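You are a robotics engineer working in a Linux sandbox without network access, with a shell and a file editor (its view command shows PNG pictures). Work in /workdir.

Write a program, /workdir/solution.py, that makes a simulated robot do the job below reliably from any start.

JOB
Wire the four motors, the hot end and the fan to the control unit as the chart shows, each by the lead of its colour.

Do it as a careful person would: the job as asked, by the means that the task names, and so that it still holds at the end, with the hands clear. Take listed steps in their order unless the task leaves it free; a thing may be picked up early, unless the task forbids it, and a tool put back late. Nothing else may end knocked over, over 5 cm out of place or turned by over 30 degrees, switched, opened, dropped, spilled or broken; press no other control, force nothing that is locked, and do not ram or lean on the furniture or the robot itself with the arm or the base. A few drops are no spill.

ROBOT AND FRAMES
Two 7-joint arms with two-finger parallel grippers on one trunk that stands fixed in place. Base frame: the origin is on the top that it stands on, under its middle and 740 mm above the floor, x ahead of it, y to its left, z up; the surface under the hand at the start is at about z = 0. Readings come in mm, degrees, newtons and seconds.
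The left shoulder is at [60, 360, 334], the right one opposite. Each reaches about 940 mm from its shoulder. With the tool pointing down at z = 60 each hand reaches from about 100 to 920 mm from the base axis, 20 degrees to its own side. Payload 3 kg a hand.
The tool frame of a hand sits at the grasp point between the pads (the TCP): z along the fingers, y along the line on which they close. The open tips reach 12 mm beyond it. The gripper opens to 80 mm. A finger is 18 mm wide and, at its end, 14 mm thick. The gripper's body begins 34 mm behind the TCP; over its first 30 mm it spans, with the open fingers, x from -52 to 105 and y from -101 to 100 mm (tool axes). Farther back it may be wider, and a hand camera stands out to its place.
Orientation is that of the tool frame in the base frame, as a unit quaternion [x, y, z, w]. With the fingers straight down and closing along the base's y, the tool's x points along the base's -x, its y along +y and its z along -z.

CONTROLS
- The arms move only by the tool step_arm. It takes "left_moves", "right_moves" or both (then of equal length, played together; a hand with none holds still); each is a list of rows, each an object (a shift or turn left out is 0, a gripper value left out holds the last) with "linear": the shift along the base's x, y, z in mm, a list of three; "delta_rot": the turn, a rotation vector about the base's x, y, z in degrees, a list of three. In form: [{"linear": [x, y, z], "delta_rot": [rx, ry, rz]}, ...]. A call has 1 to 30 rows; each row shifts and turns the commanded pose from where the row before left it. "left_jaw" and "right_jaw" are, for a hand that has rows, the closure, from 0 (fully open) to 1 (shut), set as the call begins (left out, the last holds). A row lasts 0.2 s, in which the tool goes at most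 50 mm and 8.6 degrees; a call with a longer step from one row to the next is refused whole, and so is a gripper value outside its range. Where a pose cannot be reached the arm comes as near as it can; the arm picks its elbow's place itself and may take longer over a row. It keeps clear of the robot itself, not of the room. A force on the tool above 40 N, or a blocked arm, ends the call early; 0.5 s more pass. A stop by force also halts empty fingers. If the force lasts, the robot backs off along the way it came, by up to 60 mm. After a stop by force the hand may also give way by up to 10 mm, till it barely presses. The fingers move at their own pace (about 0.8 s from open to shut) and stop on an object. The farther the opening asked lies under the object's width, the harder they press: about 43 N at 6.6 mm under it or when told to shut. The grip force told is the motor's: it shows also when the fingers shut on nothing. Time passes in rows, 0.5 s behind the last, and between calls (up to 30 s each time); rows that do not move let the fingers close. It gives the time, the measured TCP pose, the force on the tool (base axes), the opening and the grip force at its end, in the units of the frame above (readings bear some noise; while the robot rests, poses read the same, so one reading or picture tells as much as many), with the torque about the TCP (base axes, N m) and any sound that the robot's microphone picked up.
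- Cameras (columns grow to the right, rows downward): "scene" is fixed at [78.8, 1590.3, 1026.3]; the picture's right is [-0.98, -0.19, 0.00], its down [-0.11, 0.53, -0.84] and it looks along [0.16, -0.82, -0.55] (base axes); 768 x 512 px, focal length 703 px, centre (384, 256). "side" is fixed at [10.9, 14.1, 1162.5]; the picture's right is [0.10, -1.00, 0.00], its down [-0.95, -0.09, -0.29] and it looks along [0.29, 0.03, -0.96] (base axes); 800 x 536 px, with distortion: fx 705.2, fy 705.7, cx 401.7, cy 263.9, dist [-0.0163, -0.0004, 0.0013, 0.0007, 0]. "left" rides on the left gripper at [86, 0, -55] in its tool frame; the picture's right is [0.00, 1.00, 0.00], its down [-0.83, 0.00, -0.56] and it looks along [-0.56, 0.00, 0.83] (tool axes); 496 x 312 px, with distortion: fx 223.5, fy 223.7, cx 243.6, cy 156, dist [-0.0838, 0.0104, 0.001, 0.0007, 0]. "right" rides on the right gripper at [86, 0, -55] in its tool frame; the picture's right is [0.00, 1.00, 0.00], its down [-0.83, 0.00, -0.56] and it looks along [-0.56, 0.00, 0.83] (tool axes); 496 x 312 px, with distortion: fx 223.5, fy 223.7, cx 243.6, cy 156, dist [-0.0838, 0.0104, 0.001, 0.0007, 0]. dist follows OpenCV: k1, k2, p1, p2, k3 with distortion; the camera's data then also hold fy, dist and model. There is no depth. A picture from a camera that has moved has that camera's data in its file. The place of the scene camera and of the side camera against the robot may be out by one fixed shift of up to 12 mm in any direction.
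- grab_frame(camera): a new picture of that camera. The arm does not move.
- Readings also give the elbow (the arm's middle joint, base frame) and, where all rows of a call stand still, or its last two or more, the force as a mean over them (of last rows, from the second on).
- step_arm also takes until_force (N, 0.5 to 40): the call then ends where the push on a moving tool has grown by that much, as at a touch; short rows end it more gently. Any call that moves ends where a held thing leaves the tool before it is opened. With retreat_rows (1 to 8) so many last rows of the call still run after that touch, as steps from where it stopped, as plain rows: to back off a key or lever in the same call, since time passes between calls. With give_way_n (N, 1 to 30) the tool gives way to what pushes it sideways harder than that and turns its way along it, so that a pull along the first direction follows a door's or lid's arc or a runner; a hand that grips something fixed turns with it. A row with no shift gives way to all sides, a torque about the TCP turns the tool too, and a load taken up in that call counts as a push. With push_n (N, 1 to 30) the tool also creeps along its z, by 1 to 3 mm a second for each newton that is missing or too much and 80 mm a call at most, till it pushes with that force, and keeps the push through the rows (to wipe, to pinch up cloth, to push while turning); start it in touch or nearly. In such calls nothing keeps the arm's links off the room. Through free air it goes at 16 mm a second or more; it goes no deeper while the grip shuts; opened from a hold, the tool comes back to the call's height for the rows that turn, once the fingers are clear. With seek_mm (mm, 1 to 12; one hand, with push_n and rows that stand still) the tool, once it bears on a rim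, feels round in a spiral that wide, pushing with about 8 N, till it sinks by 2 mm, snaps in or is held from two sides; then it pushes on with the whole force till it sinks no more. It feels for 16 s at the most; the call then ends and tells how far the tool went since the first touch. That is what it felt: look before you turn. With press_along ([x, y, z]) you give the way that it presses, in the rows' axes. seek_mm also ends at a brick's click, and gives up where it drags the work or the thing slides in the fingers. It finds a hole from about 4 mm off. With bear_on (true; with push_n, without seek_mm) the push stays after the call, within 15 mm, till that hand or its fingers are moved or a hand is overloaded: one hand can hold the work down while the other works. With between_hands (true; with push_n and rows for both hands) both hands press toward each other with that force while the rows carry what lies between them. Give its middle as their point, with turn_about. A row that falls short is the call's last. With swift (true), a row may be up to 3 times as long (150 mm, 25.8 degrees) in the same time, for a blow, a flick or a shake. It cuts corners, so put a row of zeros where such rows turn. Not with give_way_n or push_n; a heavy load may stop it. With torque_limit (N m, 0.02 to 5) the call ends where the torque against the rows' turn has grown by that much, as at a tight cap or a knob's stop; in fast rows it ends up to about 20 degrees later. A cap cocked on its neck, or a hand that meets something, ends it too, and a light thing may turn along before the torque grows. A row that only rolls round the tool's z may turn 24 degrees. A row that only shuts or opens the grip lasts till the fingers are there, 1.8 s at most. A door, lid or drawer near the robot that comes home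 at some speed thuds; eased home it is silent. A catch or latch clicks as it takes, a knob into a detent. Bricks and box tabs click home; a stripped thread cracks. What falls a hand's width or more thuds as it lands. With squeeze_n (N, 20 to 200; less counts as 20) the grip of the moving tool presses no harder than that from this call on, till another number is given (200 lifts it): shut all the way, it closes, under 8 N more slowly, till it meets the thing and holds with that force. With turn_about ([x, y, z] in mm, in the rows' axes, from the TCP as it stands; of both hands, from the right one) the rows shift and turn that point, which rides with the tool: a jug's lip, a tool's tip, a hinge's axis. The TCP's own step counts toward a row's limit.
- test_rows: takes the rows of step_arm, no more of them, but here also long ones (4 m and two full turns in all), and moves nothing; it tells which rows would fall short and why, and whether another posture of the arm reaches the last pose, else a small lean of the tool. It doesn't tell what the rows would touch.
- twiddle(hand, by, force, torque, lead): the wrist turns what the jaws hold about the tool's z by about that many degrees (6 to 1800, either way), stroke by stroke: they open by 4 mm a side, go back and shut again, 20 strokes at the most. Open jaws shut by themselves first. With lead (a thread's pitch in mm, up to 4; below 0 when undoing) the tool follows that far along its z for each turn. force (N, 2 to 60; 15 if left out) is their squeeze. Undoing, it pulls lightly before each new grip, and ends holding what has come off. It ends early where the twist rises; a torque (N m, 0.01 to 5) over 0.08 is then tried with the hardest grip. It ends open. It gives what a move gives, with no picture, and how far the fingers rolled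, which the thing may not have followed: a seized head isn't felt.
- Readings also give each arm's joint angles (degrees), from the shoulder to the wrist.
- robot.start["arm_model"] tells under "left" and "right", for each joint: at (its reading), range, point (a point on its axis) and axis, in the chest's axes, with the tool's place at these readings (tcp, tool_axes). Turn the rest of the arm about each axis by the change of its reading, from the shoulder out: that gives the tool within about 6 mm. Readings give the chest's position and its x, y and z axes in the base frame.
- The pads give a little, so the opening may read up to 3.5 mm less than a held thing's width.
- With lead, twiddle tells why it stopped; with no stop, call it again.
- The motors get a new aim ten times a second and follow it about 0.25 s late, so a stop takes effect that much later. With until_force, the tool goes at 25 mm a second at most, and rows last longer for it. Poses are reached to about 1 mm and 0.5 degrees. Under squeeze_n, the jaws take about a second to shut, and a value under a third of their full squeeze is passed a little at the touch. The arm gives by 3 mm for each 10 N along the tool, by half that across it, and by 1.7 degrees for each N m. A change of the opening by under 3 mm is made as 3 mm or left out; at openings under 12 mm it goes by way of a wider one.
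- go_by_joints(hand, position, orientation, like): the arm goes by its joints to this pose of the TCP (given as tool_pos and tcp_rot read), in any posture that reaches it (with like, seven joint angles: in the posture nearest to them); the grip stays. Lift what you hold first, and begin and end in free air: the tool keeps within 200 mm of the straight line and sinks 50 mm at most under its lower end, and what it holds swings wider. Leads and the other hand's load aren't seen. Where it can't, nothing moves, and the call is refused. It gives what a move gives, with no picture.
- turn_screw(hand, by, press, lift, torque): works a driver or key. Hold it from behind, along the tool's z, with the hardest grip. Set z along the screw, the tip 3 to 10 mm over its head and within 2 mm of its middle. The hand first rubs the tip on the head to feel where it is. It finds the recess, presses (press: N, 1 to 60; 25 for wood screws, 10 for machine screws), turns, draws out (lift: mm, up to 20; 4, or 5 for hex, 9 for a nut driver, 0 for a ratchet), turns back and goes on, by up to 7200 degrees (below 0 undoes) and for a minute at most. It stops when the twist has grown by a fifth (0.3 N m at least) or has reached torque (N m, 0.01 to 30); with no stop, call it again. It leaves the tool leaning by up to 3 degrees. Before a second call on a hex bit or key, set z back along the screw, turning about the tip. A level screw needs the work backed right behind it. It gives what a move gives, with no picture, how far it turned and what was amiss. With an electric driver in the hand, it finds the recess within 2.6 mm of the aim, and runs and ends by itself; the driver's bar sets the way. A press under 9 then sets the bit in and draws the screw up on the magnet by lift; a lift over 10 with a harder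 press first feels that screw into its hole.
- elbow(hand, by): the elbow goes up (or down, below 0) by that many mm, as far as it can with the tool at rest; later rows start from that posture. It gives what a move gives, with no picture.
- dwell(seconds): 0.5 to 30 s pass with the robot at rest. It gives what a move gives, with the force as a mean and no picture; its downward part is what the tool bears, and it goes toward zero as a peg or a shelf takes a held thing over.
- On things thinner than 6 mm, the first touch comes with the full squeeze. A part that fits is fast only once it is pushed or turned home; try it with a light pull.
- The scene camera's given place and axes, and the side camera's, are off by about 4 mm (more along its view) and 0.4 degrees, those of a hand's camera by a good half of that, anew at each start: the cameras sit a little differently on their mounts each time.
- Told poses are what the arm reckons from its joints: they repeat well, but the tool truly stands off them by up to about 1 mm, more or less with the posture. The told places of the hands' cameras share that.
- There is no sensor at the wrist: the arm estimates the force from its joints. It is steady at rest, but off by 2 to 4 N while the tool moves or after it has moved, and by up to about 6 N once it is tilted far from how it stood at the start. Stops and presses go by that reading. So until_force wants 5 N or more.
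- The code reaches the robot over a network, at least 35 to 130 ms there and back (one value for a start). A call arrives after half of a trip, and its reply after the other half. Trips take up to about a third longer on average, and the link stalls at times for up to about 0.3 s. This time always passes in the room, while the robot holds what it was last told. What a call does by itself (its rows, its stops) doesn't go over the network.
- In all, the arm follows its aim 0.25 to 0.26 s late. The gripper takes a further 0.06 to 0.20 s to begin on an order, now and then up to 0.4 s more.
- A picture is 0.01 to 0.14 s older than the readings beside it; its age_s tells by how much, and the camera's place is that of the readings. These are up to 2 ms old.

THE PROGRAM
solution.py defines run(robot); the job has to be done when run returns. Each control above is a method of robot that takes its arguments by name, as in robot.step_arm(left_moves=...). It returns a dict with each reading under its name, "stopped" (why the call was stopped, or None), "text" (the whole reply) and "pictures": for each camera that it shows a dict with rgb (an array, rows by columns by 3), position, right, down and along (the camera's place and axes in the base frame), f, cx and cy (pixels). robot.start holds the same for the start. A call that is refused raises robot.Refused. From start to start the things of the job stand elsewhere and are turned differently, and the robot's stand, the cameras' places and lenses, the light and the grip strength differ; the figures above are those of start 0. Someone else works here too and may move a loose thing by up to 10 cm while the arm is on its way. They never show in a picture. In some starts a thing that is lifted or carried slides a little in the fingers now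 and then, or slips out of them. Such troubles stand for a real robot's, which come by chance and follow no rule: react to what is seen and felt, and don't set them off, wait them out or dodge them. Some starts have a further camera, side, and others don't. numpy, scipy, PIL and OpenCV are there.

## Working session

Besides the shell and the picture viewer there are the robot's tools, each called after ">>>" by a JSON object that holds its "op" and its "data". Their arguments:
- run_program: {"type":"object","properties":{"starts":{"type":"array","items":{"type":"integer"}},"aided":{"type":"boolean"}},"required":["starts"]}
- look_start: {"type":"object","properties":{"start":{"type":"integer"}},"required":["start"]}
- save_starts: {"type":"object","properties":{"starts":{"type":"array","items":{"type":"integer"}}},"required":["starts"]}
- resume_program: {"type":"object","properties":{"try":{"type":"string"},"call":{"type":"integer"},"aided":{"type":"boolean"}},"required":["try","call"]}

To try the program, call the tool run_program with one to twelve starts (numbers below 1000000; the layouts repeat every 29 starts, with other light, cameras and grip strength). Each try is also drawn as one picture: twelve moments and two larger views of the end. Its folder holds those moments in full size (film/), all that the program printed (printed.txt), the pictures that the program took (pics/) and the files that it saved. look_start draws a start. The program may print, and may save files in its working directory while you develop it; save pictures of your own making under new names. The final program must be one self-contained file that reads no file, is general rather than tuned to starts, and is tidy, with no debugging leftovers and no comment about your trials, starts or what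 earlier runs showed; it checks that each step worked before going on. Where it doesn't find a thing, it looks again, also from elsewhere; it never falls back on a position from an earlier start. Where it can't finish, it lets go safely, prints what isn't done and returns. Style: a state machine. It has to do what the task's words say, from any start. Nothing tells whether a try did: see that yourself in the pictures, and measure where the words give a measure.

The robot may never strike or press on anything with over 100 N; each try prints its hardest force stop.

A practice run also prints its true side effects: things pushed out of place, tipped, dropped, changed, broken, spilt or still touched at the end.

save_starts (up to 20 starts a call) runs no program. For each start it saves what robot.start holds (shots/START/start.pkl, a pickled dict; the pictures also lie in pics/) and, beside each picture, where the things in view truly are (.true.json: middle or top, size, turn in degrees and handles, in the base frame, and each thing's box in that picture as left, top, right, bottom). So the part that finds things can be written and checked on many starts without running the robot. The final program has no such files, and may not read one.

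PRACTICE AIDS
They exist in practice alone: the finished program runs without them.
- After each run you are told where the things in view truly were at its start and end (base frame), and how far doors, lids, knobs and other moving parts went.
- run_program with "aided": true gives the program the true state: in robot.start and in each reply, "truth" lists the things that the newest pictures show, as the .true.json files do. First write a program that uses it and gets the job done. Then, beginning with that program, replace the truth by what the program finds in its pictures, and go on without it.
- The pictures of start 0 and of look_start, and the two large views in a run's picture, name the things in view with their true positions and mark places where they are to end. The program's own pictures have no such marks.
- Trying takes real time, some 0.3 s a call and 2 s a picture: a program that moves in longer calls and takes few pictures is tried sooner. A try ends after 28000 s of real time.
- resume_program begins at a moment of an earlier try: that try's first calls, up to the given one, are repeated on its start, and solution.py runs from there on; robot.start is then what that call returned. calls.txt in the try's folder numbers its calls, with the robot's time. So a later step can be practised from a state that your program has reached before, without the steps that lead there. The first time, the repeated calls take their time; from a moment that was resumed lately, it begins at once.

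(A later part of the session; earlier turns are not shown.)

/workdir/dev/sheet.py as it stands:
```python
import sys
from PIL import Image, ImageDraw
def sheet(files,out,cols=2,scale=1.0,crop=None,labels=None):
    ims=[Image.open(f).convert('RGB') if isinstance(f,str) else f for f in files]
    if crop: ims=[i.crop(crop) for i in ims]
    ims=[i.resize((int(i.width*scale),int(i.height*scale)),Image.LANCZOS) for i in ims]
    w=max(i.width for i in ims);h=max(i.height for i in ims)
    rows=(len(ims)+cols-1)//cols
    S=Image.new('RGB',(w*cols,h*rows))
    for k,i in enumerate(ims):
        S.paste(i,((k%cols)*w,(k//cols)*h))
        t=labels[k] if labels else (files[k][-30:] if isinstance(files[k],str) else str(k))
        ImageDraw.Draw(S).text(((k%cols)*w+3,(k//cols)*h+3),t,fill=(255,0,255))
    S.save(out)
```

View /workdir/view/a.png

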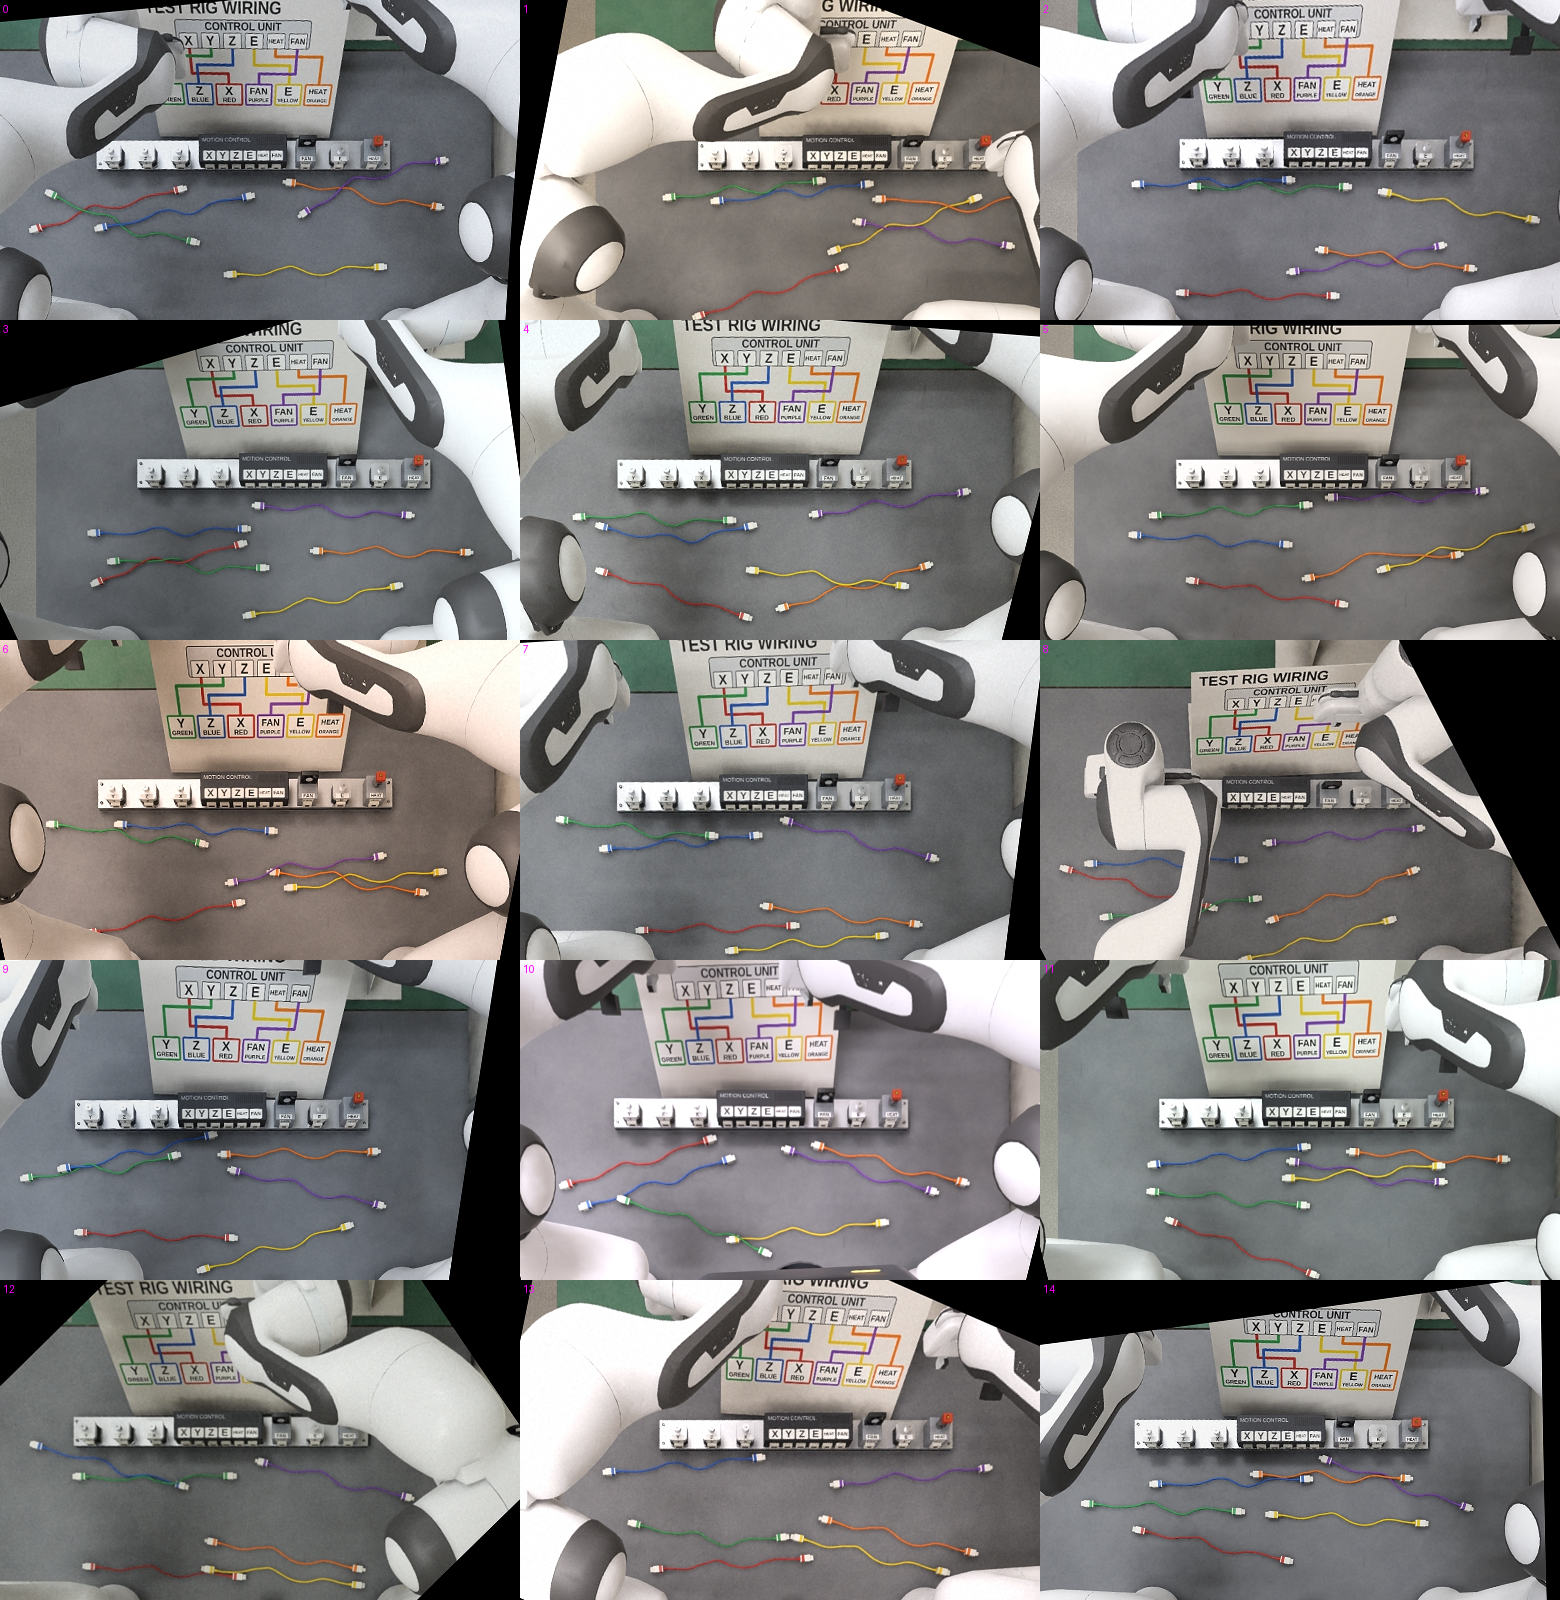

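View /workdir/view/b.png

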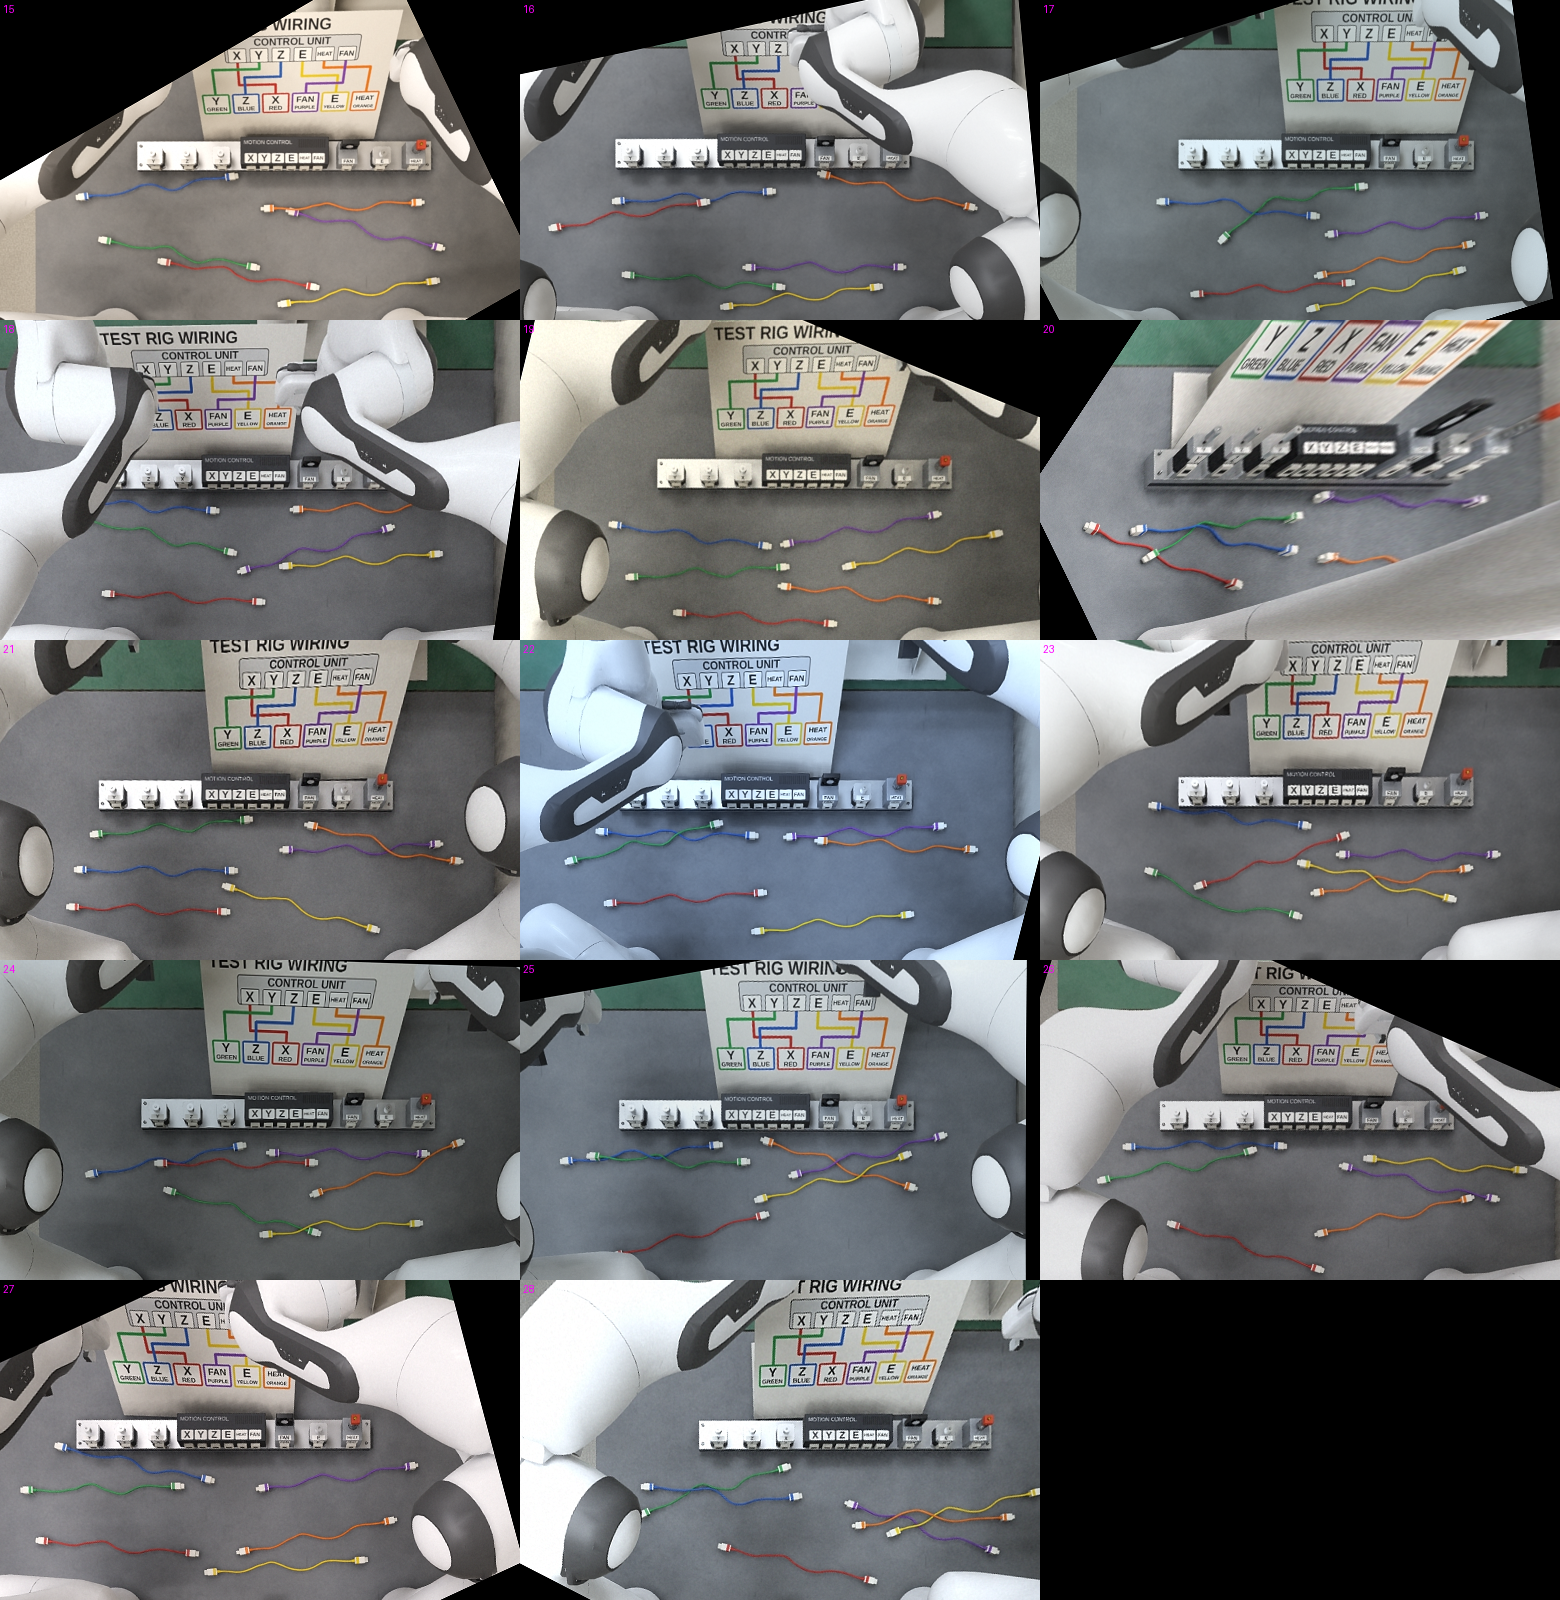

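View /workdir/view/c.png

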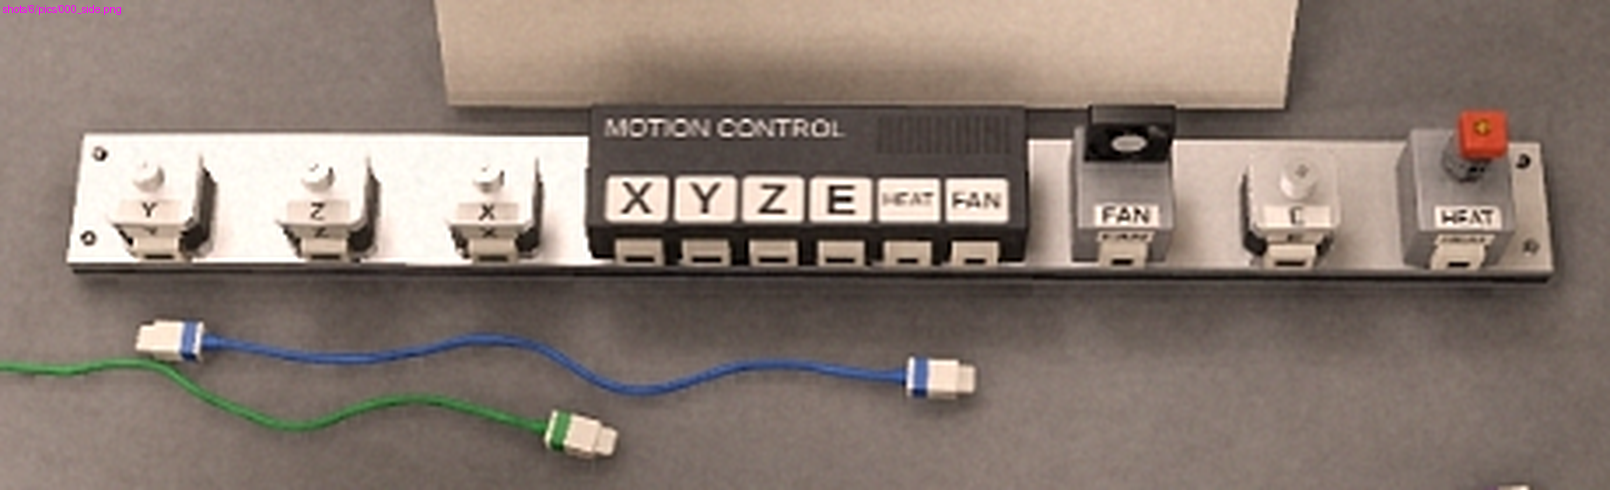

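```bash
cd /workdir; cat > dev/base.py <<'E'
import numpy as np, pickle, time
from scipy.spatial.transform import Rotation as Rot
DOWN = np.diag([-1.0, 1.0, -1.0])
def Rz(a): return Rot.from_euler('z', a, degrees=True).as_matrix()
def Ry(a): return Rot.from_euler('y', a, degrees=True).as_matrix()
class X:
    def __init__(s, robot):
        s.r = robot; s.last = robot.start; s.n = 0
    def pose(s, h):
        return np.array(s.last[h + '_tool_pos'], float), Rot.from_quat(s.last[h + '_tcp_rot']).as_matrix()
    def show(s, h, tag=''):
        l = s.last
        print(tag, l['time_s'], h, l[h+'_tool_pos'], l[h+'_tcp_rot'], 'F', l[h+'_ft_force'], 'T', l[h+'_wrist_torque'], 'w', l[h+'_width'], l[h+'_gripper_force'], l[h+'_joint angles'], l['stopped'], list(l['pictures']))
    def move(s, h, p, R=None, step=45, astep=8, **kw):
        p0, R0 = s.pose(h)
        d = np.array(p, float) - p0
        rv = np.zeros(3) if R is None else Rot.from_matrix(R @ R0.T).as_rotvec(degrees=True)
        n = max(1, int(np.ceil(max(np.linalg.norm(d) / step, np.linalg.norm(rv) / astep))))
        rows = [{'linear': (d / n).tolist(), 'delta_rot': (rv / n).tolist()}] * n
        for i in range(0, n, 30):
            s.last = s.r.step_arm(**{h + '_moves': rows[i:i + 30]}, **kw)
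        s.show(h, 'move')
        return s.last
    def jaw(s, h, w, **kw):
        s.last = s.r.step_arm(**{h + '_moves': [{'linear': [0, 0, 0]}], h + '_jaw': float(np.clip(1 - w / 80, 0, 1))}, **kw)
        s.show(h, 'jaw')
    def snap(s, cam, name=None):
        r = s.r.grab_frame(camera=cam)
        pickle.dump(dict(r), open(f'snap{s.n:02d}_{cam}.pkl', 'wb')); s.n += 1
        return r
E
cat dev/base.py > solution.py; cat >> solution.py <<'E'
def run(robot):
    x = X(robot)
    t=time.time()
    r = x.move('left', [400, 200, 250], DOWN); print(r['text']); print(time.time()-t)
    r = x.snap('left'); print(r['text'], r.keys()); print(time.time()-t)
    x.move('right', [300, -450, 300], DOWN)
    x.move('left', [470, 90, 90], DOWN); x.snap('left')
    x.move('left', [440, 90, 40], DOWN); x.snap('left')
    x.move('left', [440, -10, 40], DOWN); x.snap('left')
    x.move('left', [440, -120, 40], DOWN); x.snap('left')
    x.move('left', [440, 200, 40], DOWN); x.snap('left')
    x.move('left', [440, 320, 40], DOWN); x.snap('left')
    x.move('left', [424, 200, 60], DOWN)
    x.move('left', [424, 200, 30], Rz(-76) @ DOWN); x.snap('left')
    x.move('left', [407, 31, 30], Rz(-78) @ DOWN); x.snap('left')
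    x.move('left', [330, 389, 40], Rz(-78) @ DOWN); x.snap('left')
    x.move('left', [330, 389, 40], Rz(0) @ DOWN); x.snap('left')
    x.move('left', [330, 389, 30], Rz(103) @ DOWN); x.snap('left')
    x.move('left', [330, 300, 200], DOWN); x.snap('left')
    print(time.time()-t)
E
```

```text
(no output)
```

>>> {"op": "run_program", "data": {"starts": [0], "aided": true}}

```text
start 0: the program ran to its end; ended at 30 s after 28 calls; force stops 2, the hardest at 48 N; side effects: none; picture: runs/004_start0/film.png
truly, at the start (base frame, mm): red lead middle [380.0, 377.0, 3.0]; red plug middle [424.0, 200.0, 6.0], turned -166.0 degrees; red plug middle [328.0, 552.0, 6.0], turned 17.0 degrees; green lead middle [343.0, 344.0, 4.0]; green plug middle [296.0, 168.0, 6.0], turned 167.0 degrees; green plug middle [412.0, 513.0, 6.0], turned -26.0 degrees; blue lead middle [369.0, 210.0, 3.0]; blue plug middle [407.0, 31.0, 6.0], turned -168.0 degrees; blue plug middle [330.0, 389.0, 6.0], turned 13.0 degrees; yellow lead middle [223.0, -113.0, 3.0]; yellow plug middle [232.0, -296.0, 6.0], turned -177.0 degrees; yellow plug middle [214.0, 69.0, 6.0], turned 3.0 degrees; orange lead middle [411.0, -258.0, 3.0]; orange plug middle [382.0, -439.0, 6.0], turned 171.0 degrees; orange plug middle [442.0, -77.0, 6.0], turned -7.0 degrees; purple lead middle [448.0, -275.0, 4.0]
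truly, at the end (base frame, mm): red lead middle [380.0, 377.0, 3.0]; red plug middle [424.0, 200.0, 6.0], turned -166.0 degrees; red plug middle [328.0, 552.0, 6.0], turned 17.0 degrees; green lead middle [343.0, 344.0, 4.0]; green plug middle [296.0, 168.0, 6.0], turned 167.0 degrees; green plug middle [412.0, 513.0, 6.0], turned -26.0 degrees; blue lead middle [369.0, 210.0, 3.0]; blue plug middle [407.0, 31.0, 6.0], turned -168.0 degrees; blue plug middle [330.0, 389.0, 6.0], turned 13.0 degrees; yellow lead middle [223.0, -113.0, 3.0]; yellow plug middle [232.0, -296.0, 6.0], turned -177.0 degrees; yellow plug middle [214.0, 69.0, 6.0], turned 3.0 degrees; orange lead middle [411.0, -258.0, 3.0]; orange plug middle [382.0, -439.0, 6.0], turned 171.0 degrees; orange plug middle [442.0, -77.0, 6.0], turned -7.0 degrees; purple lead middle [448.0, -275.0, 4.0]
 left [469.6, 90.9, 89.9] [0.0, 1.0, 0.0, 0.001] F [0.0, -0.3, 1.3] T [0.01, 0.13, 0.13] w 79.9 0.0 [18.4, 17.1, 13.6, 139.1, -9.7, 24.5, 40.2] None []
move 8.6 left [440.4, 89.5, 39.8] [0.0, 1.0, 0.0, -0.001] F [-0.4, 0.6, 1.1] T [-0.13, 0.02, 0.11] w 79.9 0.0 [22.7, 22.9, 10.2, 141.7, -14.3, 16.2, 45.8] None []
move 9.8 left [440.0, -10.2, 39.7] [0.0, 1.0, 0.002, -0.002] F [0.2, -0.7, -0.1] T [0.07, 0.12, 0.0] w 79.9 0.2 [31.9, 29.1, 10.8, 129.2, -13.6, 22.9, 53.9] None []
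move 11.2 left [439.6, -120.3, 40.3] [0.0, 1.0, -0.001, -0.001] F [0.5, 0.4, 1.8] T [-0.05, 0.1, -0.05] w 79.9 0.0 [40.2, 38.0, 11.2, 111.7, -13.0, 31.4, 60.2] None []
move 14.2 left [440.2, 199.9, 40.0] [0.0, 1.0, -0.002, -0.001] F [1.4, -0.5, 0.0] T [0.12, 0.12, -0.03] w 79.9 0.0 [11.7, 18.1, 8.3, 151.7, -12.7, 10.7, 32.0] None []
move 15.4 left [440.3, 320.1, 40.0] [0.001, 1.0, -0.002, 0.003] F [1.1, 1.0, 0.1] T [-0.15, 0.12, 0.11] w 79.9 0.1 [-3.9, 15.5, 6.7, 157.3, -13.3, 7.0, 15.6] None []
move 17.3 left [423.1, 200.7, 60.3] [-0.002, 1.0, 0.003, -0.001] F [1.2, 0.2, -0.7] T [-0.06, 0.18, -0.08] w 79.9 0.1 [11.2, 12.5, 10.1, 155.4, -11.0, 12.7, 32.0] None []
move 19.5 left [424.3, 200.0, 43.0] [0.382, 0.924, 0.003, 0.001] F [0.1, -0.8, 0.6] T [0.13, 0.05, 0.01] w 79.9 0.0 [3.4, 16.9, 14.8, 153.8, -25.6, 10.7, -2.2] stopped in row 8 (left hand): the force on the tool passed its limit at 48 N (the readings are from after the stop); the commanded pose is now the measured one []
move 20.5 left [420.3, 176.1, 39.7] [0.415, 0.91, 0.005, -0.005] F [-1.2, 1.0, 0.7] T [0.11, -0.02, 0.06] w 79.9 0.1 [6.0, 18.3, 15.6, 152.0, -26.7, 12.2, -2.1] stopped in row 3 (left hand): the force on the tool passed its limit at 47 N (the readings are from after the stop); the commanded pose is now the measured one []
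move 23.1 left [329.4, 387.7, 40.2] [0.631, 0.776, -0.003, 0.003] F [0.3, -1.5, 0.1] T [0.04, 0.13, -0.02] w 79.9 0.1 [-17.6, 9.5, -3.6, 171.4, -53.7, -1.3, -45.8] None []
move 25.7 left [331.2, 389.0, 40.6] [0.001, 1.0, -0.001, -0.002] F [0.3, 1.6, -0.5] T [-0.1, 0.22, 0.04] w 79.9 0.1 [-7.7, 8.5, -8.5, 173.7, -33.8, -2.3, 17.7] None []
move 28.9 left [329.6, 389.0, 30.1] [0.783, -0.622, 0.001, 0.0] F [1.3, 0.1, 0.1] T [-0.03, 0.2, -0.02] w 79.9 0.0 [-2.3, 11.6, -9.3, 174.4, -18.5, -6.2, 110.0] None []
move 30.3 left [329.8, 376.7, 54.4] [-0.692, 0.722, -0.001, 0.001] F [-0.3, -0.3, -0.8] T [0.01, 0.02, 0.01] w 79.9 0.1 [-38.1, 4.9, 20.3, 173.7, -47.0, 2.2, 116.7] None []
18.766391277313232
```

```bash
cd /workdir; ls runs/004_start0 runs/004_start0/*/ | head -80; head -c 3000 runs/004_start0/printed.txt; cat runs/004_start0/calls.txt | cut -c1-200 | head -10
python3 -c "
import sys,glob; sys.path.insert(0,'dev')
from sheet import sheet
fs=sorted(glob.glob('runs/004_start0/pics/*left.png'))
sheet(fs[1:7],'view/a.png',2,1.7)
sheet(fs[7:],'view/b.png',2,1.7)
"
```

```text
runs/004_start0:
calls.txt
film
film.png
pics
printed.txt
snap00_left.pkl
snap01_left.pkl
snap02_left.pkl
snap03_left.pkl
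snap04_left.pkl
snap05_left.pkl
snap06_left.pkl
snap07_left.pkl
snap08_left.pkl
snap09_left.pkl
snap10_left.pkl
snap11_left.pkl
snap12_left.pkl
solution.py

runs/004_start0/film/:
00_0s.png
01_5s.png
02_5s.png
03_11s.png
04_11s.png
05_17s.png
06_17s.png
07_23s.png
08_23s.png
09_29s.png
10_29s.png
11_30s.png

runs/004_start0/pics/:
000_left.json
000_left.png
000_right.json
000_right.png
000_scene.json
000_scene.png
000_side.json
000_side.png
002_left.json
002_left.png
006_left.json
006_left.png
008_left.json
008_left.png
010_left.json
010_left.png
013_left.json
013_left.png
015_left.json
015_left.png
017_left.json
017_left.png
021_left.json
021_left.png
023_left.json
023_left.png
026_left.json
026_left.png
028_left.json
028_left.png
031_left.json
031_left.png
033_left.json
033_left.png
move 1.9 left [399.9, 199.7, 249.8] [0.0, 1.0, 0.0, 0.0] F [0.8, -0.8, 0.4] T [0.04, 0.14, -0.03] w 79.9 0.2 [15.4, -23.8, 10.2, 156.2, 5.6, 47.4, 20.9] None []
time_s: 1.9
left_tool_pos: [399.9, 199.7, 249.8]
left_tcp_rot: [0.0, 1.0, 0.0, 0.0]
left_ft_force: [0.8, -0.8, 0.4]
left_wrist_torque: [0.04, 0.14, -0.03]
left_width: 79.9
left_gripper_force: 0.2
left_joint angles: [15.4, -23.8, 10.2, 156.2, 5.6, 47.4, 20.9]
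left_elbow: [5.0, 360.0, 656.1]
right_tool_pos: [629.3, -196.1, 349.5]
right_tcp_rot: [0.0, 1.0, 0.001, 0.001]
right_ft_force: [0.2, 0.8, 0.0]
right_wrist_torque: [-0.07, 0.0, -0.01]
right_width: 79.9
right_gripper_force: 0.1
right_joint angles: [11.9, 7.0, 4.4, 107.1, -0.5, 65.9, 16.4]
right_elbow: [175.7, -329.0, 638.2]
left joints allow a turn about the tool's z of: [280.0, -130.0]
chest position: [-0.1, 0.1, 334.2]
chest axes: [[1.0, 0.0, 0.0], [0.0, 1.0, 0.0], [0.0, 0.0, 1.0]]
0.833491325378418
taken dict_keys(['stopped', 'text', 'taken', 'truth', 'pictures'])
1.245591640472412
move 5.3 right [301.2, -450.4, 300.2] [0.0, 1.0, 0.0, 0.001] F [1.8, 1.0, 0.1] T [-0.16, 0.27, 0.06] w 79.9 0.1 [-7.2, -57.4, -13.3, 168.5, -12.0, 68.6, -10.0] None []
move 7.6 left [469.6, 90.9, 89.9] [0.0, 1.0, 0.0, 0.001] F [0.0, -0.3, 1.3] T [0.01, 0.13, 0.13] w 79.9 0.0 [18.4, 17.1, 13.6, 139.1, -9.7, 24.5, 40.2] None []
move 8.6 left [440.4, 89.5, 39.8] [0.0, 1.0, 0.0, -0.001] F [-0.4, 0.6, 1.1] T [-0.13, 0.02, 0.11] w 79.9 0.0 [22.7, 22.9, 10.2, 141.7, -14.3, 16.2, 45.8] None []
move 9.8 left [440.0, -10.2, 39.7] [0.0, 1.0, 0.002, -0.002] F [0.2, -0.7, -0.1] T [0.07, 0.12, 0.0] w 79.9 0.2 [31.9, 29.1, 10.8, 129.2, -13.6, 22.9, 53.9] None []
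move 11.2 left [439.6, -120.3, 40.3] [0.0, 1.0, -0.001, -0.001] F [0.5, 0.4, 1.8] T [-0.05, 0.1, -0.05] w 79.9 0.0 [40.2, 38.0, 11.2, 111.7, -13.0, 31.4, 60.2] None []
move 14.2 left [440.2, 199.9, 40.0] [0.0, 1.0, -0.002, -0.001] F [1.4, -0.5, 0.0] T [0.12, 0.12, -0.03] w 79.9 0.0 [11.7, 18.1, 8.3, 151.7, -12.7, 10.7, 32.0] None []
move 15.4 left [440.3, 320.1, 40.0] [0.001, 1.0, -0.002, 0.003] F [1.1, 1.0, 0.1] T [-0.15, 0.12, 0.11] w 79.9 0.1 [-3.9, 15.5, 6.7, 157.3, -13.3, 7.0, 15.6] None []
move 17.3 left [423.1, 200.7, 60.3] [-0.002, 1.0, 0.003, -0.001] F [1.2, 0.2, -0.7] T [-0.06, 0.18, -0.08] w 79.9 0.1 [11.2, 12.5, 10.1, 155.4, -11.0, 12.7, 32.0] None []
move 19.5 left [424.3, 200.0, 43.0] [0.382, 0.924, 0.003, 0.001] F [0.1, -0.8, 0.6] T [0.13, 0.05, 0.01] w 79.9 0.0 [3.4, 16.9, 14.8, 153.8, -25.6, 10.7, -2.2] stopped in row 8 (left hand): the force on the tool passed its limit at 48 N (the readings are from after the stop); the commanded pose is now the measured one []
move 20.5 left [420.3, 176.1, 39.7] [0.415, 0.91, 0.005, -0.005] F [-1.2, 1.0, 0.7] T [0.11, -0.02, 0.06] w 79.9 0.1 [6.0, 18.3, 15.6, 152.0, -26.7, 12.2, -2.1] stopped in row 3 (left hand): the force on the tool passed its limit at 47 N (the readings are from after the stop); the commanded pose is now the measured one []
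move 23.1 left 1 1.9 s step_arm
2 2.0 s grab_frame
3 5.3 s step_arm
4 7.6 s step_arm
5 7.6 s grab_frame
6 8.6 s step_arm
7 8.6 s grab_frame
8 9.8 s step_arm
9 9.8 s grab_frame
10 11.2 s step_arm
```

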